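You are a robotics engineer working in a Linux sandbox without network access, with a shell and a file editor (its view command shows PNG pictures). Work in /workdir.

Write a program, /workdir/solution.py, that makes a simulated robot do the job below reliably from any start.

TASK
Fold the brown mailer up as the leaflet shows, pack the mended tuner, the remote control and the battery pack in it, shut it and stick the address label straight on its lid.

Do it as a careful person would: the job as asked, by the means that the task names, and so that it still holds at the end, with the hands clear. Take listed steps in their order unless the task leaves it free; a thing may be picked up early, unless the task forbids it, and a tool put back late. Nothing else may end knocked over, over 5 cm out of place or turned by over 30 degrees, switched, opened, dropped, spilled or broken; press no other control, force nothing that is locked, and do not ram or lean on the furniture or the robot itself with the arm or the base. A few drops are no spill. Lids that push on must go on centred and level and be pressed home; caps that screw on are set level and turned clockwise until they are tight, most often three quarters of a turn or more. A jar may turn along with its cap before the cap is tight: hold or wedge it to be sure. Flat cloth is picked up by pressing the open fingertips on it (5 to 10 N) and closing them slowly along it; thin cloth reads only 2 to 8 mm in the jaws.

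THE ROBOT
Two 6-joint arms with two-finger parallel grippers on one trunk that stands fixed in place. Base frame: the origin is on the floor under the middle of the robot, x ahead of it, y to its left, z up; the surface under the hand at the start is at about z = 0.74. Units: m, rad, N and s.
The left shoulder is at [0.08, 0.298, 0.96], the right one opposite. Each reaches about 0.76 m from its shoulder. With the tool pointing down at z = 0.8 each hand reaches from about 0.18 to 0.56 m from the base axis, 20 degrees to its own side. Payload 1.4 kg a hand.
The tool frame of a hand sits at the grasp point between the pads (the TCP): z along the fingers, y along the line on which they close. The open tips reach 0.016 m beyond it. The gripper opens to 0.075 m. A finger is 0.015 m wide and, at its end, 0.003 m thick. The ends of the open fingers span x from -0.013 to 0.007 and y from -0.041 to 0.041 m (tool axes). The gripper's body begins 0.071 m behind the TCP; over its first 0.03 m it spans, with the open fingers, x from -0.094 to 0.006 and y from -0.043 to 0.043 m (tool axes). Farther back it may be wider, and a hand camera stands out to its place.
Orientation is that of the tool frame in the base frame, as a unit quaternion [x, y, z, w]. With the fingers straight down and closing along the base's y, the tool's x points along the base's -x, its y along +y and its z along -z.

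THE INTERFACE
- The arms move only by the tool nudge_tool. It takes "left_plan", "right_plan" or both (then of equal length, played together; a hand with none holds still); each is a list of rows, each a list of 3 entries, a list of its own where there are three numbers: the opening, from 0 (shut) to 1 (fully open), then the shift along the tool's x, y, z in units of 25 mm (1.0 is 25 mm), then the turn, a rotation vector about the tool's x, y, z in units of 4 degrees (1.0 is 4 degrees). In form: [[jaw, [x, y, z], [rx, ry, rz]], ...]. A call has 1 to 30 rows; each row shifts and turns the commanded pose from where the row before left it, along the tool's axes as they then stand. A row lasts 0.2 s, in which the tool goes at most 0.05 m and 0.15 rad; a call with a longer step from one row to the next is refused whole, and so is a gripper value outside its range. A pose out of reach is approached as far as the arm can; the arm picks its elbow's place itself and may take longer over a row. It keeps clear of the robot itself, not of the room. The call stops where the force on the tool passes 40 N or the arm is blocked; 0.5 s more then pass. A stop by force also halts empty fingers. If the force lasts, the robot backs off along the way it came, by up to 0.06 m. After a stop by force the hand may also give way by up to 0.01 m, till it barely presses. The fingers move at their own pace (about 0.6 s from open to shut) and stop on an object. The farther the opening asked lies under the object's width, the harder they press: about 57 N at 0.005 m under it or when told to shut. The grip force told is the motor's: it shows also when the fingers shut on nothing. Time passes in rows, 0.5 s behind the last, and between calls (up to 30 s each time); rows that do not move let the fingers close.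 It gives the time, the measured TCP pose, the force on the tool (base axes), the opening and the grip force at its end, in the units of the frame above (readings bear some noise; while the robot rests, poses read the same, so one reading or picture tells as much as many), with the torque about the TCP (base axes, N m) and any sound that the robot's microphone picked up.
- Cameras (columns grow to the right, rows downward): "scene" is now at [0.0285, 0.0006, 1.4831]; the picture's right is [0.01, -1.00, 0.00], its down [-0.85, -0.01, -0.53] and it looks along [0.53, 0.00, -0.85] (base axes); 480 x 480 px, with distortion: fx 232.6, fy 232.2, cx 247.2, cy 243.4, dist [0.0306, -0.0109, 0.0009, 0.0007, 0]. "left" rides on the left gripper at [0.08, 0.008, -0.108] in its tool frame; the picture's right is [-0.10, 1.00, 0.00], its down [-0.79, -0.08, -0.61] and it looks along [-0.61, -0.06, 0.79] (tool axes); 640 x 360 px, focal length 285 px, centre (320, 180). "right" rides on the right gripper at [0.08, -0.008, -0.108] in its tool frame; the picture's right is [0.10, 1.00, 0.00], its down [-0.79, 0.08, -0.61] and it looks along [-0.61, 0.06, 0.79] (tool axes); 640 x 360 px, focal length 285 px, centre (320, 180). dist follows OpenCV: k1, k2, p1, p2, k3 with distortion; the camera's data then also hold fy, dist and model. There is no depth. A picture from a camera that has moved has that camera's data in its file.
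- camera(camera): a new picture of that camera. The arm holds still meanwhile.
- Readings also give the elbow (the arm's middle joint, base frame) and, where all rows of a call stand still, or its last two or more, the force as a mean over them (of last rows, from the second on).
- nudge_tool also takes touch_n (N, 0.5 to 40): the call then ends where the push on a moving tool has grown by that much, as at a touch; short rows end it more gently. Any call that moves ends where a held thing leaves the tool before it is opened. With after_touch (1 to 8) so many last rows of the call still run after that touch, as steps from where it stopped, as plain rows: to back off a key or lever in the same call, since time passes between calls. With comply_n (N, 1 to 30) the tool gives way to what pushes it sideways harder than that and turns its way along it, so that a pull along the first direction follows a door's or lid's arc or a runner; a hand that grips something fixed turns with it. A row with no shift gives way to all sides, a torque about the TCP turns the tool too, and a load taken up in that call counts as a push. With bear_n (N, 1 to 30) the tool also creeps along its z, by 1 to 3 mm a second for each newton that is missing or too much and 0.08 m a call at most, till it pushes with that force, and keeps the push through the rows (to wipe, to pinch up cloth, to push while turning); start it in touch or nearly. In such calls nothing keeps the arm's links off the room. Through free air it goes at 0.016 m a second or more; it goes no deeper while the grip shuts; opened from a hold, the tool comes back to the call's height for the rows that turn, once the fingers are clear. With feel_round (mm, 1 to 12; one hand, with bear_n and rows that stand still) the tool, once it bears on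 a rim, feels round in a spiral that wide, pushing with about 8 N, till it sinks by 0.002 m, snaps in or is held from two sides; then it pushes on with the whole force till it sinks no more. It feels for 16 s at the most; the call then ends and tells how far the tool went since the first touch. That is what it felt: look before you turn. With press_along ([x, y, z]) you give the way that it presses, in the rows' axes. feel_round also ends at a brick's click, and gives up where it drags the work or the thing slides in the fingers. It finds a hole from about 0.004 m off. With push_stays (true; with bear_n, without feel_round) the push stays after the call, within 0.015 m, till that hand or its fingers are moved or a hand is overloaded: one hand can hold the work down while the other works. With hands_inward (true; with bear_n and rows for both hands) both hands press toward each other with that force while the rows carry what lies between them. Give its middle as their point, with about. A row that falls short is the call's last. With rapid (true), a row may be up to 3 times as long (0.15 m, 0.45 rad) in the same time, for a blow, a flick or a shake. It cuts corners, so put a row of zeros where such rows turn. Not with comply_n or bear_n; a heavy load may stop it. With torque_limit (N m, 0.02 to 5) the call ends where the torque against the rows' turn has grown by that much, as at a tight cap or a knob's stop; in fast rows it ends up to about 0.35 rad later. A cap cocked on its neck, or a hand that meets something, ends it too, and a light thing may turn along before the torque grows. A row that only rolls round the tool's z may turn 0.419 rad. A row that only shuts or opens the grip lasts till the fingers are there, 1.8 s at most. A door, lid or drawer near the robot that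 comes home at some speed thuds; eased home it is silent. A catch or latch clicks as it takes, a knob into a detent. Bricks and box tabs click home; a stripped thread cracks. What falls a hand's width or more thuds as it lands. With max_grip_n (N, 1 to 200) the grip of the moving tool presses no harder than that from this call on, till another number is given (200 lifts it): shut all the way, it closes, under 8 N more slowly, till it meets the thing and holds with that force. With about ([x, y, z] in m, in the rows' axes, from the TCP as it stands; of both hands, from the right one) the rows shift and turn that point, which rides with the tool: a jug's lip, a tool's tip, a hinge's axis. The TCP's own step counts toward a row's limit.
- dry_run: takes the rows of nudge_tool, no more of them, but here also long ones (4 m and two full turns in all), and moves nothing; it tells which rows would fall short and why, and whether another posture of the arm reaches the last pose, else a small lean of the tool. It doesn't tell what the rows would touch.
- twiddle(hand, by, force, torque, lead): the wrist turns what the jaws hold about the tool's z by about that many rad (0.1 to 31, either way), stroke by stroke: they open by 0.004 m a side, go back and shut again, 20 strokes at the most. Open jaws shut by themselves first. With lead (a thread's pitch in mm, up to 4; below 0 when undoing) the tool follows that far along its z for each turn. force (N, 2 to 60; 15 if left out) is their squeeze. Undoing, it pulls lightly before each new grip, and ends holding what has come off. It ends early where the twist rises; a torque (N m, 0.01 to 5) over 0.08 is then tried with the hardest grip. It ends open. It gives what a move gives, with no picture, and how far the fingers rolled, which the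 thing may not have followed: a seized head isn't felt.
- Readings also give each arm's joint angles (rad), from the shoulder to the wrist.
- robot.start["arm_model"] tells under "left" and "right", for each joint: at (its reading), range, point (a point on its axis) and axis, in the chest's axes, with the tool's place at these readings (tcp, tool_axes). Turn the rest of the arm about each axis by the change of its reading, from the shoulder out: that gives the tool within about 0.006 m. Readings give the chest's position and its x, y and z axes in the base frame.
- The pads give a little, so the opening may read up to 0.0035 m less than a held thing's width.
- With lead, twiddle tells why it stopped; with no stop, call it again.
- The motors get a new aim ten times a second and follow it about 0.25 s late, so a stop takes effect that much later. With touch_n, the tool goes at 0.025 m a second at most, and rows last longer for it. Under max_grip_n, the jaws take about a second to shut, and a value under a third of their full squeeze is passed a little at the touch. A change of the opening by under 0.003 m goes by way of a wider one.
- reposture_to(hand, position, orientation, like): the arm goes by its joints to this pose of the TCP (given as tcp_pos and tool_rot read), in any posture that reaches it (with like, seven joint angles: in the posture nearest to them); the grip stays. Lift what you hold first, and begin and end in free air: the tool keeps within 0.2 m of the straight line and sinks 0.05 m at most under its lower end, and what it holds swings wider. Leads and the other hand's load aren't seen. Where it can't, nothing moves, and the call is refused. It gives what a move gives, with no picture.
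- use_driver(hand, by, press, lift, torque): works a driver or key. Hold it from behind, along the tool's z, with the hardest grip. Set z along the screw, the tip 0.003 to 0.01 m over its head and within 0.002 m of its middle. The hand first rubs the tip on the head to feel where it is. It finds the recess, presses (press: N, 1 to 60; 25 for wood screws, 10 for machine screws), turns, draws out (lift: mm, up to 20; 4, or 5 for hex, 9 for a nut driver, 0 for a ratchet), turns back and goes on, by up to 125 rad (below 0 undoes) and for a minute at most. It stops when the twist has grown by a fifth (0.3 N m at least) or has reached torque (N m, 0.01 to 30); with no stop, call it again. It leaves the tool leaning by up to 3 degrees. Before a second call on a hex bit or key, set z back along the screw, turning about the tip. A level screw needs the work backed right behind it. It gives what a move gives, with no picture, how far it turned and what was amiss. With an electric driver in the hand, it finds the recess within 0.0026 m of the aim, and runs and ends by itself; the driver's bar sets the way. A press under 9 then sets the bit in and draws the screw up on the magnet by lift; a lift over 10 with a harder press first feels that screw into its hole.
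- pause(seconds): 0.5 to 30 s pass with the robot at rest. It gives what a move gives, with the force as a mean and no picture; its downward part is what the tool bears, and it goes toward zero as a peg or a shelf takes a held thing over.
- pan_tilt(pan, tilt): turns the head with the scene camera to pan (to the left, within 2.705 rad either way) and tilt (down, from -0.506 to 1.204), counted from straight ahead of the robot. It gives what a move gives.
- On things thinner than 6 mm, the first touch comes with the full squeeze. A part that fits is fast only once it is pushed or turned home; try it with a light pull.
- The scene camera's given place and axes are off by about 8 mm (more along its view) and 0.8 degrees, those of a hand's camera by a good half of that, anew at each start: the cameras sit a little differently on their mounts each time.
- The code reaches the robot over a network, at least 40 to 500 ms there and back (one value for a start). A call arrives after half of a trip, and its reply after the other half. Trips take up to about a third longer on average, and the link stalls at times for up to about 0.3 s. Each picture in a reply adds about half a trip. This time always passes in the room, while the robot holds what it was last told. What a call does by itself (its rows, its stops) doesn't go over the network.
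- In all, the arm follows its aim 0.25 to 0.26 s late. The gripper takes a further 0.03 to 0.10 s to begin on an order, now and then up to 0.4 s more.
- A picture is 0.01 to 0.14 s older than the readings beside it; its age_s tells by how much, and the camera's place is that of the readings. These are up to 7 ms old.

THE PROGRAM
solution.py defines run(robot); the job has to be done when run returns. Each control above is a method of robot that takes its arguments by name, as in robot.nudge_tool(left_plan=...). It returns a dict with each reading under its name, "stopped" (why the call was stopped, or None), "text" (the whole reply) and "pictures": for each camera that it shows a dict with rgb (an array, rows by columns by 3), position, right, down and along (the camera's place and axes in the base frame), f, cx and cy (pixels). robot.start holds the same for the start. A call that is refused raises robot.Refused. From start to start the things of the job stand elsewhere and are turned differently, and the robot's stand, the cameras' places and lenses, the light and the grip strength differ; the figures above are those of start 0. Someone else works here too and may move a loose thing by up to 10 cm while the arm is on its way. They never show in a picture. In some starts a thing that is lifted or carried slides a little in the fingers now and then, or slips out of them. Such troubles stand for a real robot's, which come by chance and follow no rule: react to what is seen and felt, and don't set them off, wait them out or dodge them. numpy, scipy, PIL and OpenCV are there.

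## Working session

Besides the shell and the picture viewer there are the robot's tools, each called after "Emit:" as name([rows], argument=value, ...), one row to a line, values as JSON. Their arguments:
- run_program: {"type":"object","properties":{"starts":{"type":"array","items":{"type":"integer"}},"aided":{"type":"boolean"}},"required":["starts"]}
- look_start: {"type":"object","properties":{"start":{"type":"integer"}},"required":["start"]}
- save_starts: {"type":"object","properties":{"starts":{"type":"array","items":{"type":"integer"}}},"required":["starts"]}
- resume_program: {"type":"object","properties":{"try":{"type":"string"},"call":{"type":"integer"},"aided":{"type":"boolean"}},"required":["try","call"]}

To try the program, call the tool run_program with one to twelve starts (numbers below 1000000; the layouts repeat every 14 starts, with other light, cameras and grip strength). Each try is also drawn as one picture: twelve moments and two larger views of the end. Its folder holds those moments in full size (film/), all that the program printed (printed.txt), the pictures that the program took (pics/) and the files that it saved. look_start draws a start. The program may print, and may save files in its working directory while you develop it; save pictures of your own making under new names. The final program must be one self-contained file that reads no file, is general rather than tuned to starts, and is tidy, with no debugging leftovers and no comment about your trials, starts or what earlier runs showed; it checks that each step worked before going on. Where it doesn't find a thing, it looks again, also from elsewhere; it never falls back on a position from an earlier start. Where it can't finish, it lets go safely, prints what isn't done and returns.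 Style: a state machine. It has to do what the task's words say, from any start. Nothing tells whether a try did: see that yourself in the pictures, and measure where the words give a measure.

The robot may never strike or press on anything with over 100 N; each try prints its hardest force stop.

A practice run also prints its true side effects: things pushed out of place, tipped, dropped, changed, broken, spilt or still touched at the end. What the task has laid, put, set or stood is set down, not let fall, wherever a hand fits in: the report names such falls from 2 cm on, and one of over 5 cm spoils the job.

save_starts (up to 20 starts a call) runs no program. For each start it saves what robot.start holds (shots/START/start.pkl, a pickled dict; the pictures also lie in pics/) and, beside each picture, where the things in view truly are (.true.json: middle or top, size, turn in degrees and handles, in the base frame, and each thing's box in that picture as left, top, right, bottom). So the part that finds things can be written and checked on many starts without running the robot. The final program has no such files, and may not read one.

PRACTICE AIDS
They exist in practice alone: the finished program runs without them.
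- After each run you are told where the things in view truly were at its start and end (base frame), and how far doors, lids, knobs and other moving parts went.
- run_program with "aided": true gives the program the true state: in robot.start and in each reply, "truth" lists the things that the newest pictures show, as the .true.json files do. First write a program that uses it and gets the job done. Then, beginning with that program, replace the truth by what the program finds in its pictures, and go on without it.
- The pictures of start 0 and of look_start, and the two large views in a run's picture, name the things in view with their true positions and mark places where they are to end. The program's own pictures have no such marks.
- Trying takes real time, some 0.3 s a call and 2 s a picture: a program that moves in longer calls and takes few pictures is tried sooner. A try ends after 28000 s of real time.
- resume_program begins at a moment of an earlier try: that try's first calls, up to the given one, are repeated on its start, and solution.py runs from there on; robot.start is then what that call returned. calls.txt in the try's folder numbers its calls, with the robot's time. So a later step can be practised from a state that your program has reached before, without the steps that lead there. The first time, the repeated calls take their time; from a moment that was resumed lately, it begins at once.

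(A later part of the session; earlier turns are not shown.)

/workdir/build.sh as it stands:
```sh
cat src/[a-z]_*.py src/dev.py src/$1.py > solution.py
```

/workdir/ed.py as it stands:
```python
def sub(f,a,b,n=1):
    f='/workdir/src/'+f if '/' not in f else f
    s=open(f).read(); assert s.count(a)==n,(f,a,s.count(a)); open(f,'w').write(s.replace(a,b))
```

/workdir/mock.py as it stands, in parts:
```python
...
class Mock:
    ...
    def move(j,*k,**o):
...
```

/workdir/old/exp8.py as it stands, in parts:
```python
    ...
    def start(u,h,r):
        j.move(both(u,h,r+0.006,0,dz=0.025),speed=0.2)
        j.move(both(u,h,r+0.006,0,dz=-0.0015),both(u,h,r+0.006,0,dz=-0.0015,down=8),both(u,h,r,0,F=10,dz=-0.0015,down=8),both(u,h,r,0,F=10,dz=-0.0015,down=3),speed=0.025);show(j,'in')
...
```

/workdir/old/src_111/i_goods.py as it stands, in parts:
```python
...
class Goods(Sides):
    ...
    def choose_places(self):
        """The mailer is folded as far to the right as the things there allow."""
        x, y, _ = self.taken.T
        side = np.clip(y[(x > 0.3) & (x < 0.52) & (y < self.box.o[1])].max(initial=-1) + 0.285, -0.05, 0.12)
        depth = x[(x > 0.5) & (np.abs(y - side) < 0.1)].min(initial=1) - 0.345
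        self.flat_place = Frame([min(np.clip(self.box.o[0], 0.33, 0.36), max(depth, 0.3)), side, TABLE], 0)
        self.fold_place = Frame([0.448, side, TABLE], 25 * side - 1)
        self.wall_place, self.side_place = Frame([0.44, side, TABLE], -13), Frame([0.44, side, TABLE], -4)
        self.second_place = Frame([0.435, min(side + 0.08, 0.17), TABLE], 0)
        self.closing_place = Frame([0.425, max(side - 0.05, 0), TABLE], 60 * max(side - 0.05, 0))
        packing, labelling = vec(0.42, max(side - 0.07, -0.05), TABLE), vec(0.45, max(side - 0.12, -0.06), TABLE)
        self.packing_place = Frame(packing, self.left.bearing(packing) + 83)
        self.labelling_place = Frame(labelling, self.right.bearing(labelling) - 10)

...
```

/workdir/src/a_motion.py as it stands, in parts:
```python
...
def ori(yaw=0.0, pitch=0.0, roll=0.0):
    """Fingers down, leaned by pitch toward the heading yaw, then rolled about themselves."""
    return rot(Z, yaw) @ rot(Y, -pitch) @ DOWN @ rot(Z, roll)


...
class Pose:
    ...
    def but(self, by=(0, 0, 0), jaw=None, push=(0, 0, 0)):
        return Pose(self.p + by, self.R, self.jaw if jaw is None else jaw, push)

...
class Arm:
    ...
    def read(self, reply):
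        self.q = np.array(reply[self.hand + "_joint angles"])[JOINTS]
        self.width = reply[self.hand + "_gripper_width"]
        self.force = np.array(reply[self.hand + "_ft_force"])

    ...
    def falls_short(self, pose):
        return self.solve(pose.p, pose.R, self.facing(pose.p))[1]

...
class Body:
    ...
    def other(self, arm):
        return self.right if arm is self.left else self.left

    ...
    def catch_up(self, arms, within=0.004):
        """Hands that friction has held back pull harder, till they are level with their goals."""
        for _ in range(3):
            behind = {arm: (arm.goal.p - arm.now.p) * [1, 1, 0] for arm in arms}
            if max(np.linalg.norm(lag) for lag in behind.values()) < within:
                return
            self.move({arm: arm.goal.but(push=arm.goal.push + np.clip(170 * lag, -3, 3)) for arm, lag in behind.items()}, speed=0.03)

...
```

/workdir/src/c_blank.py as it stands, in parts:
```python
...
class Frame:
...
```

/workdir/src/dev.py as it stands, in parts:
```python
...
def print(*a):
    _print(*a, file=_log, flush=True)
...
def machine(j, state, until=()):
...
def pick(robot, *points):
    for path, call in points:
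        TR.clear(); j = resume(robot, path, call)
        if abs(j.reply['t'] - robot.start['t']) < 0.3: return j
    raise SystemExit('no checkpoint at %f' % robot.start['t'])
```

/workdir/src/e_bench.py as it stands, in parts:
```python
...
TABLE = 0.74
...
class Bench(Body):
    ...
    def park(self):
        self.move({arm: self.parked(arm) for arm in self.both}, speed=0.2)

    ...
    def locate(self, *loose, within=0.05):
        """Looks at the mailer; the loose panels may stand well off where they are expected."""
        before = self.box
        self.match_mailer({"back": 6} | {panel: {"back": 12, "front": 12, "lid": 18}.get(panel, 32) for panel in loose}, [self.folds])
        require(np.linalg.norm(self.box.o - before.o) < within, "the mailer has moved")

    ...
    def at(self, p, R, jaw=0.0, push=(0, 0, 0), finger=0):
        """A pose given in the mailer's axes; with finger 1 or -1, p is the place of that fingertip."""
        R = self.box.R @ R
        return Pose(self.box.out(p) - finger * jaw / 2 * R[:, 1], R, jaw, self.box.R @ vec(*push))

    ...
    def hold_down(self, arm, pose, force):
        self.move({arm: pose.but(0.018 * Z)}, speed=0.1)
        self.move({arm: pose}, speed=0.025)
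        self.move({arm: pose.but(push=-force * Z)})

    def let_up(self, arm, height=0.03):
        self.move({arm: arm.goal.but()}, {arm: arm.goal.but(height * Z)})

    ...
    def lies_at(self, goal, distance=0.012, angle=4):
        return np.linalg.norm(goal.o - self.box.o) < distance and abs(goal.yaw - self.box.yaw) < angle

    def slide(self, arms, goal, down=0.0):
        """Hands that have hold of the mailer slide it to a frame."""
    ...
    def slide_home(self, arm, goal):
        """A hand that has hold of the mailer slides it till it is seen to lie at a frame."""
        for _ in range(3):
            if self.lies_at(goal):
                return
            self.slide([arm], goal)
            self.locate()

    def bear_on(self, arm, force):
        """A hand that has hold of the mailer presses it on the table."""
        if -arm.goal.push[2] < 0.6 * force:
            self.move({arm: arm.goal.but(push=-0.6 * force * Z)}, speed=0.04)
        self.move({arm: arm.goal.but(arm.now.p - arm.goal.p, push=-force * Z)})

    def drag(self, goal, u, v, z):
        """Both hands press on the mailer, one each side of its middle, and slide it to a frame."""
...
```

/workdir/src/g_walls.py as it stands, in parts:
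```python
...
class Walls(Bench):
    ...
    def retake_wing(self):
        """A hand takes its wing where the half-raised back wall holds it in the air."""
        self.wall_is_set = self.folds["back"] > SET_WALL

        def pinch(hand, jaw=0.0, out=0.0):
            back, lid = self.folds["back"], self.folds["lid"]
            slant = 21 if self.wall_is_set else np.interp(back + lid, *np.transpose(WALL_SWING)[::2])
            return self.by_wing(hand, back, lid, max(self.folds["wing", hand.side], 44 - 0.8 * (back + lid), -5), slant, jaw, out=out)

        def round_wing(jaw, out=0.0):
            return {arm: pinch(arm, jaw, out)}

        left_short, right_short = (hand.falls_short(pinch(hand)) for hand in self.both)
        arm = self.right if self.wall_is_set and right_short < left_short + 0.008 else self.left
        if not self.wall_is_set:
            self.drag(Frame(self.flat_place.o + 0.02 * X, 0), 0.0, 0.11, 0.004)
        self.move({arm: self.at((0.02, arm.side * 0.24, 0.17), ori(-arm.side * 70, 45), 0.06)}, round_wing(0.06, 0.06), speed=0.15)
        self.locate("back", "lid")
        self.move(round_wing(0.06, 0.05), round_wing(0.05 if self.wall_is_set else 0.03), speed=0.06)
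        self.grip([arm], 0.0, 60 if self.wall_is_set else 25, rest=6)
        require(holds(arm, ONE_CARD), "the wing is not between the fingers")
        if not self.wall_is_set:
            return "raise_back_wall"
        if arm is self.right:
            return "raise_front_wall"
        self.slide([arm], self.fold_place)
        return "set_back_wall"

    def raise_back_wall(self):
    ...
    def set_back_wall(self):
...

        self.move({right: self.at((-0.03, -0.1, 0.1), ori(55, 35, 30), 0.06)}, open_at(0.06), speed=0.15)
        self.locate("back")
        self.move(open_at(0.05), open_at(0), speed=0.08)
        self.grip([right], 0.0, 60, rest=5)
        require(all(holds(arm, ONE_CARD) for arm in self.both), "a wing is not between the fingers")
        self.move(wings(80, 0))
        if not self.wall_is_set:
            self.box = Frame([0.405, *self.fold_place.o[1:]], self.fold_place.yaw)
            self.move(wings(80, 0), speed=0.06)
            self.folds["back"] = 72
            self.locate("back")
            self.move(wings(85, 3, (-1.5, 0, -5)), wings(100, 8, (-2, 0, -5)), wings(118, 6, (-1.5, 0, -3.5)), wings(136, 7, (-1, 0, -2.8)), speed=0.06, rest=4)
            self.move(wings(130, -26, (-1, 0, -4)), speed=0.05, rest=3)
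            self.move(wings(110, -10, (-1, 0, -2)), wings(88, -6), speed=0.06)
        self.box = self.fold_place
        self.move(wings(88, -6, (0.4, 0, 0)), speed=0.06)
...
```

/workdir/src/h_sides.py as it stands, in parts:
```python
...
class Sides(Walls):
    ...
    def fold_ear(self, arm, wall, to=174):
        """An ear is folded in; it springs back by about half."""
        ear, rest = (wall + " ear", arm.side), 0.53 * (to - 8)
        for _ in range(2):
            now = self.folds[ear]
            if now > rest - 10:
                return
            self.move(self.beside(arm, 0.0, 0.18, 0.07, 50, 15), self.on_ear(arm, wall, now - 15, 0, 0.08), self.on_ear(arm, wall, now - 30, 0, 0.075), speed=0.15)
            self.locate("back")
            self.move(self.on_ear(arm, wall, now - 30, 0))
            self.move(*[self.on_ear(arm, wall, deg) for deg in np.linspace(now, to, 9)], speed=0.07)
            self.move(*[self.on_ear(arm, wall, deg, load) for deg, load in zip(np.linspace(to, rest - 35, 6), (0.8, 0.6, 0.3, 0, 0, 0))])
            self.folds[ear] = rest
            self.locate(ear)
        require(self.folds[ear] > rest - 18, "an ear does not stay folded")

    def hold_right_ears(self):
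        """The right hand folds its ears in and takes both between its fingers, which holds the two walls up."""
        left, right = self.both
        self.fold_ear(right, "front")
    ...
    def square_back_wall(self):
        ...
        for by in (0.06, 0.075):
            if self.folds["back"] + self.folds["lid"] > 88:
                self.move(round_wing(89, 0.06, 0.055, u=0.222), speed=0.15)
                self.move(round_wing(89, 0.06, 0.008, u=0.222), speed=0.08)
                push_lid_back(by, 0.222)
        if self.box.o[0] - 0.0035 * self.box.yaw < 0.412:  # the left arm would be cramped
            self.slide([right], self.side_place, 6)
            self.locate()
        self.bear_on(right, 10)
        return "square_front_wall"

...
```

```bash
cd /workdir && sed -n '1,/^def track_mailer/p' src/d_track.py
```

```text
# ---------------------------------------------------------------- following the mailer by its edges

SLAB = corners((0.0, -0.4, 0.88), (0.152, 0.4, 0.892))  # the beam that carries the arms
HINGED = list(PANELS)[1:]
DIRECTIONS = 12
NEAR_MOVES = np.mgrid[-21:22:3, -18:19:3, -9:10:1.5].reshape(3, -1).T  # mm along u and v, degrees
FAR_MOVES = np.mgrid[-110:111:5, -110:111:5, -24:25:3].reshape(3, -1).T


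def hangs_on(panel, hinge):
    return panel is not None and (panel == hinge or hangs_on(PANELS[panel][0], hinge))


def edge_table(spacing=0.007):
    """Points along each panel's outline, each with the piece of outline that it stands for; a hinge counts once."""
    table = {}
    for name in HINGED:
        outline = PANELS[name][3]
        hinges = [(hinge, axis) for parent, hinge, axis, _ in PANELS.values() if parent == name]
        pieces = []
        for a, b in zip(outline, np.roll(outline, -1, 0)):
            n = int(np.linalg.norm(b - a) / spacing)
            if n > 1 and not any(np.linalg.norm(np.cross((a + b) / 2 - hinge, axis)) < 1e-4 for hinge, axis in hinges):
                pieces += [(a + (b - a) * (i + 0.5) / n, (b - a) / n) for i in range(n)]
        table[name] = np.array(pieces)
    return table


def edge_filter(angle):
    """An even and an odd filter for an edge of one direction, as one complex kernel."""
    y, x = np.mgrid[-5:6, -5:6]
    along, across = x * np.cos(angle) + y * np.sin(angle), y * np.cos(angle) - x * np.sin(angle)
    window, wave = np.exp(-0.5 * ((along / 3.5) ** 2 + (across / 1.2) ** 2)), np.exp(1.3j * across)
    return (window * (wave - np.average(wave, weights=window)) / window.sum()).astype(np.complex64)


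EDGES = edge_table()
EDGE_TURNS_ON = np.array([[hangs_on(name, hinge) for hinge in HINGED] for name in HINGED for _ in EDGES[name]])
EDGE_FILTERS = [edge_filter(np.pi * k / DIRECTIONS) for k in range(DIRECTIONS)]


def grown(mask, radius):
    return cv2.dilate(mask.astype(np.uint8), cv2.getStructuringElement(cv2.MORPH_ELLIPSE, (2 * radius + 1,) * 2)) > 0


def silhouette(view, parts):
    """Where convex parts lie in a picture."""
    mask = np.zeros(view.rgb.shape[:2], np.uint8)
    for part in parts:
        ahead = part[(part - view.p) @ view.R[:, 2] > 0.02]
        if len(ahead) > 2 and np.linalg.norm(part - view.p, axis=1).min() > 0.04:
            cv2.fillConvexPoly(mask, cv2.convexHull(view.project(ahead).round().astype(np.int32)), 1)
    return mask > 0


class Shape:
    """The edges of the mailer with given folds, in its own axes."""

    def __init__(self, folds):
        self.placed = {name: placement(name, folds) for name in PANELS}
        edges = np.concatenate([EDGES[name] @ self.placed[name][0].T + [self.placed[name][1], np.zeros(3)] for name in HINGED])
        self.points, self.pieces = edges[:, 0], edges[:, 1]

    def seen_from(self, eye, which):
        """The numbers of those among the edge points that no panel hides."""
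        points = self.points[which]
        rays = (eye - points) / np.linalg.norm(eye - points, axis=1, keepdims=True)
        hidden = np.zeros(len(points), bool)
        for name, (R, t) in self.placed.items():
            starts, ways, outline = (points - t) @ R, rays @ R, PANELS[name][3]
            distance = (CARD / 2 - starts[:, 2]) / (ways[:, 2] + 1e-9)
            inward = np.diff(outline, axis=0, append=outline[:1])[:, [1, 0, 2]] * [-1, 1, 0]
            sides = (starts + distance[:, None] * ways) @ inward.T > (outline * inward).sum(1)
            hidden |= (distance > 0.002) & (sides.all(1) | ~sides.any(1))
        return np.flatnonzero(which)[~hidden]

    def motions(self, k):
        """How edge points move for a millimetre along u and v, and for a degree of yaw and of each fold."""
        axes = np.array([Z] + [self.placed[name][0] @ PANELS[name][2] for name in HINGED])
        pivots = np.array([np.zeros(3)] + [self.placed[name][0] @ PANELS[name][1] + self.placed[name][1] for name in HINGED])
        turns = np.cross(np.radians(axes), self.points[k, None] - pivots) * np.c_[np.ones(len(k)), EDGE_TURNS_ON[k]][..., None]
        return np.concatenate([np.broadcast_to([0.001 * X, 0.001 * Y], (len(k), 2, 3)), turns], 1)


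class EdgeMap:
    """How much each pixel of a picture speaks for an edge of card in each direction."""

    def __init__(self, view):
        self.view, self.scale = view, 0.5 if isinstance(view, HandView) else 1.0

        def small(image):
            return cv2.resize(image.astype(np.float32), None, fx=self.scale, fy=self.scale, interpolation=cv2.INTER_AREA)

        grey = np.log(small(view.rgb) @ np.float32([0.3, 0.4, 0.3]) + 20)
        energy = np.array([cv2.filter2D(grey, -1, f.real.copy()) ** 2 + cv2.filter2D(grey, -1, f.imag.copy()) ** 2 for f in EDGE_FILTERS])
        self.open = ~grown(small(view.robot) > 0.3, 3)
        self.open[:2] = self.open[-2:] = self.open[:, :2] = self.open[:, -2:] = False
        card = grown(small(brownness(view.rgb) | (view.rgb.max(-1) < 70)) > 0.5, 2)
        self.strength = energy / (cv2.dilate(energy.max(0), np.ones((3, 3))) + 0.008 ** 2) * (self.open & card)
        self.votes = np.array([cv2.GaussianBlur(s, (0, 0), 1.0) - 0.7 * cv2.blur(s, (15, 15)) for s in self.strength])
        self.votes -= self.open * np.where(card, 0.03, 0.3)

    def pixels(self, points):
        return (self.view.project(points) + 0.5) * self.scale - 0.5

    def trace(self, frame, shape, which):
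        """The edge points in view: their numbers, pixels, directions (rad) and weights."""
        k = shape.seen_from(frame.into(self.view.p), which)
        pixels = self.pixels(frame.out(shape.points[k]))
        piece = self.pixels(frame.out(shape.points[k] + shape.pieces[k])) - pixels
        near = self.view.inside(pixels / self.scale, -40) & ((frame.out(shape.points[k]) - self.view.p) @ self.view.R[:, 2] > 0.06)
        return k[near], pixels[near], np.arctan2(piece[near, 1], piece[near, 0]), np.minimum(np.linalg.norm(piece[near], axis=1) / 3, 1)

    def at(self, layers, pixels, angles):
        x, y = [np.clip(pixels[..., i] + 0.5, 0, n - 1).astype(int) for i, n in enumerate(self.open.shape[::-1])]
        return layers[np.rint(angles * DIRECTIONS / np.pi).astype(int) % len(layers), y, x]

    def score(self, frame, shape, which, moves):
        """The votes for some of the edges, for each move (mm along u and v, degrees) of the mailer from a frame."""
        k, _, angles, weights = self.trace(frame, shape, which)
        turns, index = np.unique(moves[:, 2], return_inverse=True)
        turned = np.array([Frame(frame.o, frame.yaw + turn).out(shape.points[k]) for turn in turns], np.float32)
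        shifts = (0.001 * moves[:, :2] @ frame.R.T[:2]).astype(np.float32)
        return self.at(self.votes, self.pixels(turned[index] + shifts[:, None]), angles) @ weights


def moved(frame, move):
    return Frame(frame.out([0.001 * move[0], 0.001 * move[1], 0]), frame.yaw + move[2])


def search_mailer(maps, frame, folds, loose, moves=NEAR_MOVES):
    """Tries moves from a frame and, for the best ones, all angles of the loose folds, given as {panel: degrees either way}."""
    def turning_on(hinges):
        return EDGE_TURNS_ON[:, [HINGED.index(hinge) for hinge in hinges]].any(1)

    def score(trial, which):
        shape = Shape({**folds, **trial})
        under_table = (shape.points[which, 2] < -0.003).any()
        return sum(edges.score(frame, shape, which, moves) for edges in maps) - 100 * under_table

    sparse = np.arange(len(EDGE_TURNS_ON)) % 2 == 0
    total = 2 * score({}, ~turning_on(loose) & sparse) - 1.5 * np.minimum(np.linalg.norm(moves / [10, 10, 5], axis=1), 4)
    best = np.union1d(np.argsort(-total)[:60], np.argsort(-total - 2 * score({}, turning_on(loose) & sparse))[:40])
    moves, total, folds = moves[best], total[best], dict(folds)
    for hinge in sorted(loose, key=HINGED.index):
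        angles = folds[hinge] + loose[hinge] * np.linspace(-1, 1, 2 * int(max(min(loose[hinge] / 1.5, 8), loose[hinge] / 3.5)) + 1)
        angles = np.unique(np.clip(angles, -20, 120))
        which = turning_on([hinge]) & ~turning_on([other for other in loose if other != hinge and hangs_on(other, hinge)])
        scores = np.array([score({hinge: angle}, which) - 2.5 * abs(angle - folds[hinge]) / min(loose[hinge], 45) for angle in angles])
        total = total + scores.max(0)
        folds[hinge] = angles[scores[:, total.argmax()].argmax()]
    return moved(frame, moves[total.argmax()]), folds


def fit_mailer(maps, frame, folds):
    """Draws place and folds to the nearest edges seen. Gives them, and the share of the edges in view that were found."""
    offsets = np.arange(-3, 4)
    spread = np.r_[6, 6, 3, np.full(len(HINGED), 7), np.full(2 * len(maps), 0.5)]
    state, n = np.zeros(len(spread)), 3 + len(HINGED)

    def result():
        return moved(frame, state[:3]), {name: folds[name] + change for name, change in zip(HINGED, state[3:n])}

    for reach in (2.5, 1.5, 1.2):
        place, shape = result()[0], Shape(result()[1])
        rows, misses, weights, in_view = [], [], [], 1e-6
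        for i, edges in enumerate(maps):
            k, pixels, angles, weight = edges.trace(place, shape, np.ones(len(shape.points), bool))
            across = np.c_[-np.sin(angles), np.cos(angles)]
            J = np.zeros((len(k), len(state)))
            J[:, :n] = ((edges.pixels(place.out(shape.points[k, None] + shape.motions(k))) - pixels[:, None]) * across[:, None]).sum(-1)
            J[:, n + 2 * i:n + 2 * i + 2] = across
            pixels = pixels + state[n + 2 * i:n + 2 * i + 2]
            found = edges.at(edges.strength, pixels[:, None] + offsets[:, None] * across[:, None], angles[:, None]) * np.exp(-0.15 * (offsets / reach) ** 2)
            rows.append(J)
            misses.append(found ** 3 @ offsets / ((found ** 3).sum(1) + 1e-9) + J @ state)
            weights.append(weight * found.max(1) ** 2)
            in_view += weight @ edges.at(edges.open[None], pixels, angles)
        J, misses, weights = map(np.concatenate, (rows, misses, weights))
        for _ in range(4):
            fitting = weights / (1 + (1.5 * (J @ state - misses) / reach) ** 4)
            state = np.linalg.solve(J.T * fitting @ J + 4 * np.diag(spread ** -2.0), J.T * fitting @ misses)
    return *result(), fitting.sum() / in_view


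def track_mailer(views, frame, folds, loose):
```

```bash
cd /workdir && python3 - <<'E'
import glob,re,numpy as np
rows=[]
for d in sorted(glob.glob('runs/*_start*')):
    if int(d[5:8])<97: continue
    try: L=open(d+'/log.txt').read().split('\n')
    except: continue
    for i,l in enumerate(L):
        if 'fold_ear+10' in l:
            e=np.array(re.search(r'[lr]e\((-?\d+),(-?\d+),(-?\d+)\)',l).groups(),float)
            a,b=[np.array(re.search(r'\((\d+),(-?\d+)\)y(-?\d+)',x).groups(),float) for x in (l,next(x for x in L[i-1::-1] if re.match(r'#\d',x)))]
            m=re.search(r'[lr][fb]e=(1\d\d)',l)
            rows.append((np.linalg.norm(e).round(),np.linalg.norm((a-b)[:2]).round(),d[5:],l[:120],bool(m)))
rows.sort(reverse=True)
print(len(rows))
for r in rows[:14]: print(*r[:4])
print()
for r in rows[14:]:
    if not r[4] or r[1]>10: print(*r[:4])
E
```

```text
389
40.0 15.0 099_start31 #261 fold_ear+10: (414,-49)y6 rfe=93 lbe=86 | le(29,25,-10)F(0,9,3)
35.0 16.0 112_start118 #678 fold_ear+10: (453,103)y0 lfe=49 li=9 | le(9,-7,33)F(4,-1,14)
35.0 14.0 112_start118 #395 fold_ear+10: (469,96)y-4 lfe=75 rfe=91 rbe=92 lo=-1 li=10 | le(15,-3,31)F(3,2,15)
24.0 29.0 112_start118 #251 fold_ear+10: (480,101)y-4 F=79 lfe=39 rfe=83 rbe=84 | le(10,22,-2)F(0,14,7)
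15.0 33.0 102_start48 #295 fold_ear+10: (482,97)y-21 F=81 B=91 lfe=32 rfe=63 rbe=73 | le(0,14,-4)F(-4,4,3)
13.0 0.0 108_start83 #198 fold_ear+10: (450,54)y2 rfe=172 | re(10,-7,-3)F(3,-4,3)
13.0 0.0 099_start41 #221 fold_ear+10: (415,62)y17  | le(-12,3,-5)F(2,2,2)
12.0 1.0 106_start76 #189 fold_ear+10: (450,92)y4 rfe=172 | re(8,-6,-6)F(3,-1,3)
11.0 3.0 108_start64 #261 fold_ear+10: (447,0)y1 lfe=172 | le(8,7,-3)F(4,2,2)
11.0 1.0 102_start48 #224 fold_ear+10: (443,106)y7 rfe=172 | re(7,-7,-5)F(5,-2,4)
11.0 1.0 102_start43 #306 fold_ear+10: (419,27)y-12 F=39 lfe=152 | le(-10,1,-4)F(0,1,2)
11.0 0.0 105_start66 #241 fold_ear+10: (442,60)y3 rfe=172 | re(7,-7,-5)F(4,-3,3)
10.0 6.0 112_start118 #263 fold_ear+10: (472,107)y-2 lfe=20 lbe=169 rbe=85 | le(-9,4,-2)F(-11,4,7)
10.0 4.0 111_start132 #189 fold_ear+10: (446,117)y1 rfe=172 lo=0 | re(4,-7,-6)F(3,-2,3)

5.0 2.0 099_start37 #226 fold_ear+10: (436,119)y24 lfe=-5 | le(-1,2,-4)F(2,0,2)
4.0 1.0 099_start29 #302 fold_ear+10: (416,39)y12 lfe=-4 | le(1,3,-3)F(5,2,3)
4.0 0.0 099_start31 #249 fold_ear+10: (401,-41)y12 lfe=-5 rbe=93 | le(-1,3,-3)F(6,1,1)
```

```bash
cd /workdir && python3 - <<'E'
from ed import sub
sub('e_bench.py','''        """A hand that has hold of the mailer presses it on the table."""
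        if -arm.goal.push[2] < 0.6 * force:
            self.move({arm: arm.goal.but(push=-0.6 * force * Z)}, speed=0.04)
        self.move({arm: arm.goal.but(arm.now.p - arm.goal.p, push=-force * Z)})
''','''        """A hand that has hold of the mailer presses it down where it lies. It ends going down, or its friction would eat the push."""
        self.move({arm: arm.goal.but(push=-0.75 * force * Z)}, speed=0.04)
        self.move({arm: arm.goal.but(arm.now.p - arm.goal.p, push=arm.goal.push)}, rest=0, lead=0)
        self.move({arm: arm.goal.but(-0.0015 * Z, push=-force * Z)})
''')
sub('h_sides.py','self.bear_on(right, 10)','self.bear_on(right, 12)')
sub('h_sides.py','''        for _ in range(2):
            now = self.folds[ear]
''','''        for _ in range(3):
            now = self.folds[ear]
''')
sub('h_sides.py','''np.linspace(now, to, 9)], speed=0.07)
''','''np.linspace(now, to, 9)], speed=0.07)
            place, stuck = self.box, np.linalg.norm(arm.now.p - arm.goal.p) > 0.018
''')
sub('h_sides.py','''            self.locate(ear)
''','''            self.locate(ear)
            if stuck or not self.lies_at(place, 0.02, 10):
                self.folds[ear] = min(now + 15, rest - 20)
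                self.slide([self.other(arm)], place, 6)
                self.bear_on(self.other(arm), 14)
''')
sub('g_walls.py','''        left_short, right_short = (hand.falls_short(pinch(hand)) for hand in self.both)
        arm = self.right if self.wall_is_set and right_short < left_short + 0.008 else self.left
        if not self.wall_is_set:
            self.drag(Frame(self.flat_place.o + 0.02 * X, 0), 0.0, 0.11, 0.004)
''','''        if not self.wall_is_set:
            self.drag(Frame(self.flat_place.o + 0.02 * X, 0), 0.0, 0.11, 0.004)
        elif self.box.o[0] > self.near_place.o[0] + 0.01 and self.right.falls_short(pinch(self.right)) > 0.003:
            self.draw_near()
        left_short, right_short = (hand.falls_short(pinch(hand)) for hand in self.both)
        arm = self.right if self.wall_is_set and right_short < left_short + 0.008 else self.left
''')
sub('g_walls.py','''        self.slide([arm], self.fold_place)
        return "set_back_wall"
''','''        self.slide([arm], self.near_place)
        return "set_back_wall"

    def draw_near(self):
        """The left hand draws the mailer nearer by its floor."""
        left = self.left

        def on_floor():
            return self.at((-0.02, -0.005, 0.005), ori(-15, 15))

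        self.move({left: on_floor().but(0.14 * Z)}, speed=0.2)
        self.hold_down(left, on_floor(), 4)
        self.slide([left], Frame(self.near_place.o, self.box.yaw), 4)
        self.catch_up([left])
        self.let_up(left, 0.14)
        self.locate()
        self.park()
''')
sub('g_walls.py','self.box = Frame([0.405, *self.fold_place.o[1:]], self.fold_place.yaw)','self.box = self.near_place')
sub('i_goods.py','self.fold_place = Frame([0.448, side, TABLE], 25 * side - 1)','self.near_place, self.fold_place = (Frame([x, side, TABLE], 25 * side - 1) for x in (0.405, 0.448))')
E
cat mock.py | head -60; cat > src/exp74.py <<'E'
def run(robot):
    j=pick(robot,('111_start118',231),('112_start118',308))
    if j.robot.n==231:
        j.bear_on(j.right,12)
        machine(j,'square_front_wall',('change_sides','release'))
    else:
        j.near_place=Frame([0.405,*j.fold_place.o[1:]],j.fold_place.yaw)
        machine(j,'retake_wing',('hold_right_ears','release'))
E
bash build.sh exp74; head -3 runs/112_start118/calls.txt; sed -n 232,236p runs/112_start118/calls.txt; sed -n 308p runs/112_start118/calls.txt
```

```text
"""Kinematic stand-in for the robot: catches crashes and reach problems offline."""
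import sys, pickle, json, runpy, os, numpy as np
from scipy.spatial.transform import Rotation as Rot
sys.path.insert(0,'/workdir/src')
import kin
class Mock:
    class Refused(Exception): pass
    def __init__(s,n):
        s.start=pickle.load(open(f'/workdir/shots/{n}/start.pkl','rb'))
        T={}
        for c in ['scene','left','right']:
            for t in json.load(open(f'/workdir/shots/{n}/pics/000_{c}.true.json'))['things']: T[t['name']]=t
        s.truth=list(T.values()); s.start['truth']=s.truth
        s.K={h:kin.Kin(s.start,h) for h in('left','right')}
        s.q={h:k.q0.copy() for h,k in s.K.items()}; s.qc={h:k.q0.copy() for h,k in s.K.items()}
        s.c={h:k.fk(k.q0) for h,k in s.K.items()}; s.w={h:0.075 for h in s.K}; s.t=0; s.calls=0
    def adopt(s,j):
        s.j=j;s.truth=[]
        for h,a in j.arms.items():
            s.q[h]=a.q.copy();s.qc[h]=a.q.copy();s.c[h]=(a.sent.p.copy(),a.sent.R.copy())
    def rep(s):
        r={'stopped':None,'text':'t: 0','t':s.t,'truth':s.truth,'pictures':{}}
        for h in s.K:
            r[h+'_joint angles']=list(np.insert(s.q[h],2,0)); r[h+'_gripper_width']=s.w[h]; r[h+'_ft_force']=[0,0,0]; r[h+'_torque']=[0,0,0]; r[h+'_gripper_force']=0
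            p,R=s.K[h].fk(s.q[h]); r[h+'_tcp_pos']=list(p); r[h+'_tool_rot']=list(Rot.from_matrix(R).as_quat())
        return r
    def nudge_tool(s,**kw):
        s.calls+=1
        n=max(len(kw.get(h+'_plan',[])) for h in s.K);assert n<=30;worst={}
        for i in range(n):
            for h in s.K:
                if not kw.get(h+'_plan'): continue
                j,d,w=kw[h+'_plan'][i]
                d=np.array(d)*0.025;w=np.radians(np.array(w)*4)
                assert np.linalg.norm(d)<=0.05 and np.linalg.norm(w)<=0.15 and 0<=j<=1
                p,R=s.c[h]; s.c[h]=(p+R@d,R@Rot.from_rotvec(w).as_matrix()); s.w[h]=j*0.075
                s.qc[h],e=s.K[h].ik(*s.c[h],s.qc[h],8)
                f=np.array([0.005,0.0165+0.016*np.sin(s.qc[h][1]),0.0175,0.015,0.0125,0.0125])
                s.q[h]=np.clip(s.q[h],s.qc[h]-f,s.qc[h]+f)
            for k,v in s.margins(kw,i==n-1).items(): worst[k]=min(v,worst.get(k,1))
        w=' '.join(f'{k}:{v*1000:.0f}' for k,v in worst.items() if v<(-0.012 if 'body' in k else 0.012 if k=='arms' else 0))
        if w: s.say('   !! margin',w)
        s.t+=0.2*n+0.9
        for h in s.K: s.q[h]=s.j.arms[h].q_goal.copy()
        return s.rep()
    def margins(s,kw,last):
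        S={};o={};D=lambda a,b:np.linalg.norm(a[:,None]-b,axis=2).min()
        slab=lambda v:np.hypot(np.maximum(v[:,0]-0.15,0),np.maximum(np.maximum(v[:,2]-0.89,0.81-v[:,2]),0)).min()
        def sk(h,q):
            p,R,pts,_=s.K[h].fk(q,True)
            return (np.vstack([np.linspace(pts[i],pts[i+1],12) for i in (2,3,4)]),np.linspace(pts[5],p,8),(p+R@[0.085,0,-0.119])[None])
        for h in s.K:
            S[h]=sk(h,s.qc[h]);o[h[0]+'body']=min(slab(S[h][0])-0.068,slab(S[h][2])-0.03)
        P=[(S['left'],S['right'])]+[(S[h],sk(k,s.j.arms[k].q_goal)) for h,k in (('left','right'),('right','left')) if kw.get(h+'_plan') and (last or not kw.get(k+'_plan'))]
        o['arms']=min(D(a[0],b[0]) for a,b in P)-0.1;o['hand-arm']=min(min(D(a[0],b[1]),D(a[1],b[0])) for a,b in P)-0.09;o['cam-arm']=min(min(D(a[0],b[2]),D(a[2],b[0])) for a,b in P)-0.06
        return o
    def pause(s,seconds): s.t+=seconds; return s.rep()
    def reposture_to(s,**k): return s.rep()
    def pan_tilt(s,**k): return s.rep()
    def camera(s,camera): return {'stopped':None,'text':'taken','truth':s.truth,'pictures':{camera:s.start['pictures'][camera]}}
1 3.0 s nudge_tool
2 4.4 s pan_tilt
3 5.8 s pause
232 437.1 s nudge_tool
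233 438.6 s nudge_tool
234 440.5 s pause
235 440.9 s camera
236 441.6 s camera
308 592.8 s nudge_tool
```

Emit:
resume_program(try="111_start118", call=231, aided=true)

```text
start 118: the program crashed; ended at 435 s after 0 calls; force stops 0; side effects: parcel right back ear is still touched; parcel right front ear is still touched; picture: runs/113_start118/film.png
truly, at the start (base frame, m): brown mailer middle [0.298, 0.048, 0.741], turned -74.0 degrees; mended tuner middle [0.492, 0.353, 0.749], turned -19.0 degrees; brown mailer inside top [0.302, 0.049, 0.743], turned -74.0 degrees; remote control middle [0.335, 0.376, 0.748], turned -68.0 degrees; battery pack middle [0.642, 0.268, 0.748], turned 142.0 degrees; address label middle [0.338, -0.325, 0.815], turned -104.0 degrees; brown mailer right front ear middle [0.238, -0.104, 0.741], turned to -0.0 degrees (shut 90.0, open 0.0); brown mailer right outer wall middle [0.337, -0.087, 0.741], turned to -0.0 degrees (shut 90.0, open 0.0); brown mailer front wall middle [0.201, 0.02, 0.741], turned to 0.0 degrees (shut 90.0, open 0.0); brown mailer right wall top middle [0.348, -0.125, 0.741], turned to 0.0 degrees (shut 90.0, open 0.0); brown mailer right inner wall middle [0.358, -0.163, 0.741], turned to 0.0 degrees (shut 90.0, open 0.0); brown mailer left back ear middle [0.357, 0.199, 0.741], turned to 0.0 degrees (shut 90.0, open 0.0); brown mailer left wall top middle [0.248, 0.22, 0.741], turned to 0.0 degrees (shut 90.0, open 0.0); brown mailer left inner wall middle [0.237, 0.258, 0.741], turned to 0.0 degrees (shut 90.0, open 0.0); brown mailer left outer wall middle [0.259, 0.182, 0.741], turned to 0.0 degrees (shut 90.0, open 0.0); brown mailer right back ear middle [0.429, -0.049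, 0.741], turned to 0.0 degrees (shut 90.0, open 0.0)
truly, at the end (base frame, m): brown mailer middle [0.449, 0.115, 0.743], turned -85.0 degrees; mended tuner middle [0.454, 0.426, 0.749], turned 3.0 degrees; brown mailer inside top [0.453, 0.115, 0.745], turned -85.0 degrees; remote control middle [0.599, 0.439, 0.748], turned -76.0 degrees; battery pack middle [0.642, 0.545, 0.748], turned 110.0 degrees; brown mailer right back ear middle [0.494, 0.017, 0.778], turned to 88.8 degrees (shut 90.0, open 0.0); brown mailer right outer wall middle [0.461, -0.024, 0.742], turned to 0.9 degrees (shut 90.0, open 0.0); brown mailer right front ear middle [0.423, 0.011, 0.777], turned to 88.6 degrees (shut 90.0, open 0.0); brown mailer right wall top middle [0.465, -0.064, 0.742], turned to 0.0 degrees (shut 90.0, open 0.0); brown mailer left inner wall middle [0.431, 0.333, 0.748], turned to 1.0 degrees (shut 90.0, open 0.0); brown mailer back wall middle [0.514, 0.12, 0.78], turned to 88.0 degrees (shut 90.0, open 0.0); brown mailer left wall top middle [0.434, 0.294, 0.746], turned to 0.9 degrees (shut 90.0, open 0.0); brown mailer left front ear middle [0.375, 0.237, 0.78], turned to 1.0 degrees (shut 90.0, open 0.0); brown mailer left lid wing middle [0.509, 0.238, 0.881], turned to -0.3 degrees (shut 90.0, open 0.0); brown mailer right inner wall middle [0.468, -0.103, 0.742], turned to -0.0 degrees (shut 90.0, open 0.0); brown mailer front wall middle [0.385, 0.109, 0.779], turned to 89.6 degrees (shut 90.0, open 0.0)
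truly, parts that move: brown mailer right front ear turns from 90 (shut) to 0 (open) degrees: -0 at the start, -0 to 172 on the way, 88.6 at the end; brown mailer right outer wall turns from 90 (shut) to 0 (open) degrees: -0 at the start, -0 to 4.2 on the way, 0.9 at the end; brown mailer front wall turns from 90 (shut) to 0 (open) degrees: 0 at the start, -3.7 to 91.9 on the way, 89.6 at the end; brown mailer right wall top turns from 90 (shut) to 0 (open) degrees: 0 at the start, 0 to 0.1 on the way, 0 at the end; brown mailer right inner wall turns from 90 (shut) to 0 (open) degrees: 0 at the start, 0 to 0.1 on the way, -0 at the end; brown mailer left back ear turns from 90 (shut) to 0 (open) degrees: 0 at the start, -5.3 to 0.1 on the way, -1.2 at the end; brown mailer left wall top turns from 90 (shut) to 0 (open) degrees: 0 at the start, 0 to 1 on the way, 0.9 at the end; brown mailer left inner wall turns from 90 (shut) to 0 (open) degrees: 0 at the start, -0.1 to 1 on the way, 1 at the end
no checkpoint at 434.700000
```

Emit:
resume_program(try="112_start118", call=308, aided=true)

```text
start 118: the program ran to its end; ended at 657 s after 32 calls; force stops 0; side effects: parcel front is still touched; picture: runs/114_start118/film.png
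truly, at the start (base frame, m): brown mailer middle [0.298, 0.048, 0.741], turned -74.0 degrees; mended tuner middle [0.492, 0.353, 0.749], turned -19.0 degrees; brown mailer inside top [0.302, 0.049, 0.743], turned -74.0 degrees; remote control middle [0.335, 0.376, 0.748], turned -68.0 degrees; battery pack middle [0.642, 0.268, 0.748], turned 142.0 degrees; address label middle [0.338, -0.325, 0.815], turned -104.0 degrees; brown mailer right front ear middle [0.238, -0.104, 0.741], turned to -0.0 degrees (shut 90.0, open 0.0); brown mailer right outer wall middle [0.337, -0.087, 0.741], turned to -0.0 degrees (shut 90.0, open 0.0); brown mailer front wall middle [0.201, 0.02, 0.741], turned to 0.0 degrees (shut 90.0, open 0.0); brown mailer right wall top middle [0.348, -0.125, 0.741], turned to 0.0 degrees (shut 90.0, open 0.0); brown mailer right inner wall middle [0.358, -0.163, 0.741], turned to 0.0 degrees (shut 90.0, open 0.0); brown mailer left back ear middle [0.357, 0.199, 0.741], turned to 0.0 degrees (shut 90.0, open 0.0); brown mailer left wall top middle [0.248, 0.22, 0.741], turned to 0.0 degrees (shut 90.0, open 0.0); brown mailer left inner wall middle [0.237, 0.258, 0.741], turned to 0.0 degrees (shut 90.0, open 0.0); brown mailer left outer wall middle [0.259, 0.182, 0.741], turned to 0.0 degrees (shut 90.0, open 0.0); brown mailer right back ear middle [0.429, -0.049, 0.741], turned to 0.0 degrees (shut 90.0, open 0.0)
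truly, at the end (base frame, m): brown mailer middle [0.46, 0.105, 0.741], turned -89.0 degrees; mended tuner middle [0.454, 0.426, 0.749], turned 3.0 degrees; brown mailer inside top [0.464, 0.105, 0.743], turned -89.0 degrees; remote control middle [0.599, 0.439, 0.748], turned -76.0 degrees; battery pack middle [0.642, 0.545, 0.748], turned 110.0 degrees; address label middle [0.338, -0.325, 0.815], turned -104.0 degrees; brown mailer front wall middle [0.396, 0.104, 0.778], turned to 89.6 degrees (shut 90.0, open 0.0); brown mailer left front ear middle [0.403, 0.231, 0.777], turned to 17.3 degrees (shut 90.0, open 0.0); brown mailer left outer wall middle [0.458, 0.245, 0.742], turned to 0.5 degrees (shut 90.0, open 0.0); brown mailer left back ear middle [0.506, 0.205, 0.784], turned to 90.6 degrees (shut 90.0, open 0.0); brown mailer right front ear middle [0.426, 0.0, 0.777], turned to 81.4 degrees (shut 90.0, open 0.0); brown mailer back wall middle [0.536, 0.106, 0.776], turned to 71.5 degrees (shut 90.0, open 0.0); brown mailer left wall top middle [0.457, 0.283, 0.745], turned to 55.9 degrees (shut 90.0, open 0.0); brown mailer right wall top middle [0.463, -0.075, 0.742], turned to -0.0 degrees (shut 90.0, open 0.0); brown mailer right inner wall middle [0.463, -0.115, 0.742], turned to -0.0 degrees (shut 90.0, open 0.0); brown mailer left inner wall middle [0.457, 0.304, 0.778], turned to 1.6 degrees (shut 90.0, open 0.0)
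truly, parts that move: brown mailer right front ear turns from 90 (shut) to 0 (open) degrees: -0 at the start, -0 to 94.2 on the way, 81.4 at the end; brown mailer right outer wall turns from 90 (shut) to 0 (open) degrees: -0 at the start, -0.1 to 13.9 on the way, -0 at the end; brown mailer front wall turns from 90 (shut) to 0 (open) degrees: 0 at the start, 0 to 91.9 on the way, 89.6 at the end; brown mailer right wall top turns from 90 (shut) to 0 (open) degrees: 0 at the start, 0 to 0 on the way, -0 at the end; brown mailer right inner wall turns from 90 (shut) to 0 (open) degrees: 0 at the start, 0 to 0 on the way, -0 at the end; brown mailer left back ear turns from 90 (shut) to 0 (open) degrees: 0 at the start, -1.2 to 169.2 on the way, 90.6 at the end; brown mailer left wall top turns from 90 (shut) to 0 (open) degrees: 0 at the start, 0 to 99.4 on the way, 55.9 at the end; brown mailer left inner wall turns from 90 (shut) to 0 (open) degrees: 0 at the start, 0 to 10.4 on the way, 1.6 at the end
```

```bash
cd /workdir; grep -v "fold_ear+[79]:\|clicks_under\|let_go" runs/113_*/log.txt | cut -c1-150 | head -52; echo; head -42 runs/114_*/log.txt | cut -c1-150
```

```text
## retake_wing call 308 t 593 20:11:48
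   !! miss right 13 [  3  75  24  82  16 -71]
#309 retake_wing+18: (477,89)y-8 B=75 Lid=-2 rfe=81 rbe=61 | re(-14,-6,-8)F(2,0,1)
   LOOK#315 retake_wing+19 q0.38 0.8s mv(-1,5,-0) err(1,4,0.3) B=73/75 Lid=-1/-2 T=5/0 rw=-4/0
   !! miss right 22 [ 10  78  24  62  18 -48]
#316 retake_wing+20: (477,89)y-8 F=53 | re(-3,-3,-14)F(-6,-2,0)
#317 retake_wing+21: (460,87)y-7 t6 B=67 Lid=-3 rw=-4 | re(-2,-2,-2)F(2,0,-3)w2.0
## raise_front_wall call 317 t 611 20:12:04
#318 raise_front_wall+18: (375,103)y-13 t4 B=65 Lid=8 ro=4 rw=-1 | re(19,7,50)F(0,-4,11)w2.0
#319 raise_front_wall+19: (439,113)y-18 t5 B=68 Lid=2 lfe=17 ro=1 rw=-4 | le(-2,2,-3)F(-3,1,0)
   LOOK#323 raise_front_wall+20 q0.32 4.1s mv(-3,3,-5) err(4,0,-0.4) F=47/53 B=74/68 Lid=-3/2
#324 raise_front_wall+22: (445,114)y-17 t1 B=75 lbe=91 | le(1,1,-1)F(-2,0,2) re(-4,-3,-17)F(1,0,2)w2.0
#325 raise_front_wall+28: (444,114)y-17 t1 F=47 | le(-1,0,0)F(2,2,-1)w2.4
#326 raise_front_wall+33: (443,114)y-17 t1 F=92 | le(-3,1,-2)F(-3,0,5)w2.4
#327 raise_front_wall+35: (443,114)y-18 lt=56 rw=-1 | re(1,0,0)F(5,2,-1)
#328 raise_front_wall+36: (443,114)y-18  | re(0,-4,-2)F(2,2,-2)
   LOOK#332 raise_front_wall+38 q0.42 0.9s mv(-0,3,0) err(0,1,-0.2) F=94/92 B=75/75
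#333 slide+8: (463,103)y1 t1 F=88 B=72 li=2 | le(8,-3,2)F(4,-1,-1)w2.4
   LOOK#337 slide_home+6 q0.44 1.2s mv(9,-4,-1) err(-1,2,-0.6) 
#338 bear_on+2: (460,105)y1 F=90 | le(3,-1,-2)F(2,-3,8)w2.4
#339 bear_on+3: (460,105)y1  | le(1,-1,1)F(-2,0,6)w2.4
#340 bear_on+4: (460,105)y1  | le(1,0,1)F(-4,-1,16)w2.4
## hold_right_ears call 340 t 657 20:13:09 {'raise_side': 1} ['the mailer is not folded up', 'the mended tuner is not packed', 'the battery pack is no
```

```bash
cd /workdir && python3 - <<'E'
from ed import sub
sub('g_walls.py','''        elif self.box.o[0] > self.near_place.o[0] + 0.01 and self.right.falls_short(pinch(self.right)) > 0.003:
            self.draw_near()
        left_short, right_short = (hand.falls_short(pinch(hand)) for hand in self.both)
        arm = self.right if self.wall_is_set and right_short < left_short + 0.008 else self.left
''','''        elif self.box.o[0] > self.near_place.o[0] + 0.01 and shortfall(self.right) > 0.003:
            self.draw_near()
        arm = self.right if self.wall_is_set and shortfall(self.right) < shortfall(self.left) + 0.008 else self.left
''')
sub('g_walls.py','''        def round_wing(jaw, out=0.0):
            return {arm: pinch(arm, jaw, out)}
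''','''        def shortfall(hand):
            return max(hand.falls_short(pinch(hand, out=out)) for out in (0.0, 0.05))

        def round_wing(jaw, out=0.0):
            return {arm: pinch(arm, jaw, out)}
''')
sub('dev.py',"robot.start['t']) < 0.3","robot.start['t']) < 2.5")
E
bash build.sh exp74
```

```text
(no output)
```

Emit:
resume_program(try="111_start118", call=231, aided=true)

```text
start 118: the program ran to its end; ended at 571 s after 80 calls; force stops 0; side effects: none; picture: runs/115_start118/film.png
truly, at the start (base frame, m): brown mailer middle [0.298, 0.048, 0.741], turned -74.0 degrees; mended tuner middle [0.492, 0.353, 0.749], turned -19.0 degrees; brown mailer inside top [0.302, 0.049, 0.743], turned -74.0 degrees; remote control middle [0.335, 0.376, 0.748], turned -68.0 degrees; battery pack middle [0.642, 0.268, 0.748], turned 142.0 degrees; address label middle [0.338, -0.325, 0.815], turned -104.0 degrees; brown mailer right front ear middle [0.238, -0.104, 0.741], turned to -0.0 degrees (shut 90.0, open 0.0); brown mailer right outer wall middle [0.337, -0.087, 0.741], turned to -0.0 degrees (shut 90.0, open 0.0); brown mailer front wall middle [0.201, 0.02, 0.741], turned to 0.0 degrees (shut 90.0, open 0.0); brown mailer right wall top middle [0.348, -0.125, 0.741], turned to 0.0 degrees (shut 90.0, open 0.0); brown mailer right inner wall middle [0.358, -0.163, 0.741], turned to 0.0 degrees (shut 90.0, open 0.0); brown mailer left back ear middle [0.357, 0.199, 0.741], turned to 0.0 degrees (shut 90.0, open 0.0); brown mailer left wall top middle [0.248, 0.22, 0.741], turned to 0.0 degrees (shut 90.0, open 0.0); brown mailer left inner wall middle [0.237, 0.258, 0.741], turned to 0.0 degrees (shut 90.0, open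 0.0); brown mailer left outer wall middle [0.259, 0.182, 0.741], turned to 0.0 degrees (shut 90.0, open 0.0); brown mailer right back ear middle [0.429, -0.049, 0.741], turned to 0.0 degrees (shut 90.0, open 0.0)
truly, at the end (base frame, m): brown mailer middle [0.451, 0.113, 0.741], turned -86.0 degrees; mended tuner middle [0.454, 0.426, 0.749], turned 3.0 degrees; brown mailer inside top [0.455, 0.114, 0.743], turned -86.0 degrees; remote control middle [0.599, 0.439, 0.748], turned -76.0 degrees; battery pack middle [0.642, 0.545, 0.748], turned 110.0 degrees; brown mailer left wall top middle [0.444, 0.213, 0.814], turned to 91.4 degrees (shut 90.0, open 0.0); brown mailer right front ear middle [0.419, 0.003, 0.779], turned to 73.8 degrees (shut 90.0, open 0.0); brown mailer left front ear middle [0.405, 0.211, 0.779], turned to 89.5 degrees (shut 90.0, open 0.0); brown mailer left inner wall middle [0.444, 0.21, 0.778], turned to 88.0 degrees (shut 90.0, open 0.0); brown mailer left outer wall middle [0.444, 0.217, 0.778], turned to 89.6 degrees (shut 90.0, open 0.0); brown mailer right back ear middle [0.499, 0.003, 0.778], turned to 61.3 degrees (shut 90.0, open 0.0); brown mailer right lid wing middle [0.53, -0.001, 0.877], turned to 0.1 degrees (shut 90.0, open 0.0); brown mailer left back ear middle [0.48, 0.216, 0.778], turned to 89.6 degrees (shut 90.0, open 0.0); brown mailer left lid wing middle [0.514, 0.238, 0.877], turned to -0.3 degrees (shut 90.0, open 0.0); brown mailer right outer wall middle [0.461, -0.026, 0.743], turned to 1.8 degrees (shut 90.0, open 0.0); brown mailer front wall middle [0.384, 0.109, 0.778], turned to 84.7 degrees (shut 90.0, open 0.0)
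truly, parts that move: brown mailer right front ear turns from 90 (shut) to 0 (open) degrees: -0 at the start, -0 to 90.1 on the way, 73.8 at the end; brown mailer right outer wall turns from 90 (shut) to 0 (open) degrees: -0 at the start, -0 to 15.3 on the way, 1.8 at the end; brown mailer front wall turns from 90 (shut) to 0 (open) degrees: 0 at the start, 0 to 88.4 on the way, 84.7 at the end; brown mailer right wall top turns from 90 (shut) to 0 (open) degrees: 0 at the start, 0 to 0.1 on the way, 0 at the end; brown mailer right inner wall turns from 90 (shut) to 0 (open) degrees: 0 at the start, 0 to 0 on the way, 0 at the end; brown mailer left back ear turns from 90 (shut) to 0 (open) degrees: 0 at the start, -1.2 to 171.9 on the way, 89.6 at the end; brown mailer left wall top turns from 90 (shut) to 0 (open) degrees: 0 at the start, -0.7 to 99.5 on the way, 91.4 at the end; brown mailer left inner wall turns from 90 (shut) to 0 (open) degrees: 0 at the start, -0.8 to 107.9 on the way, 88 at the end
```

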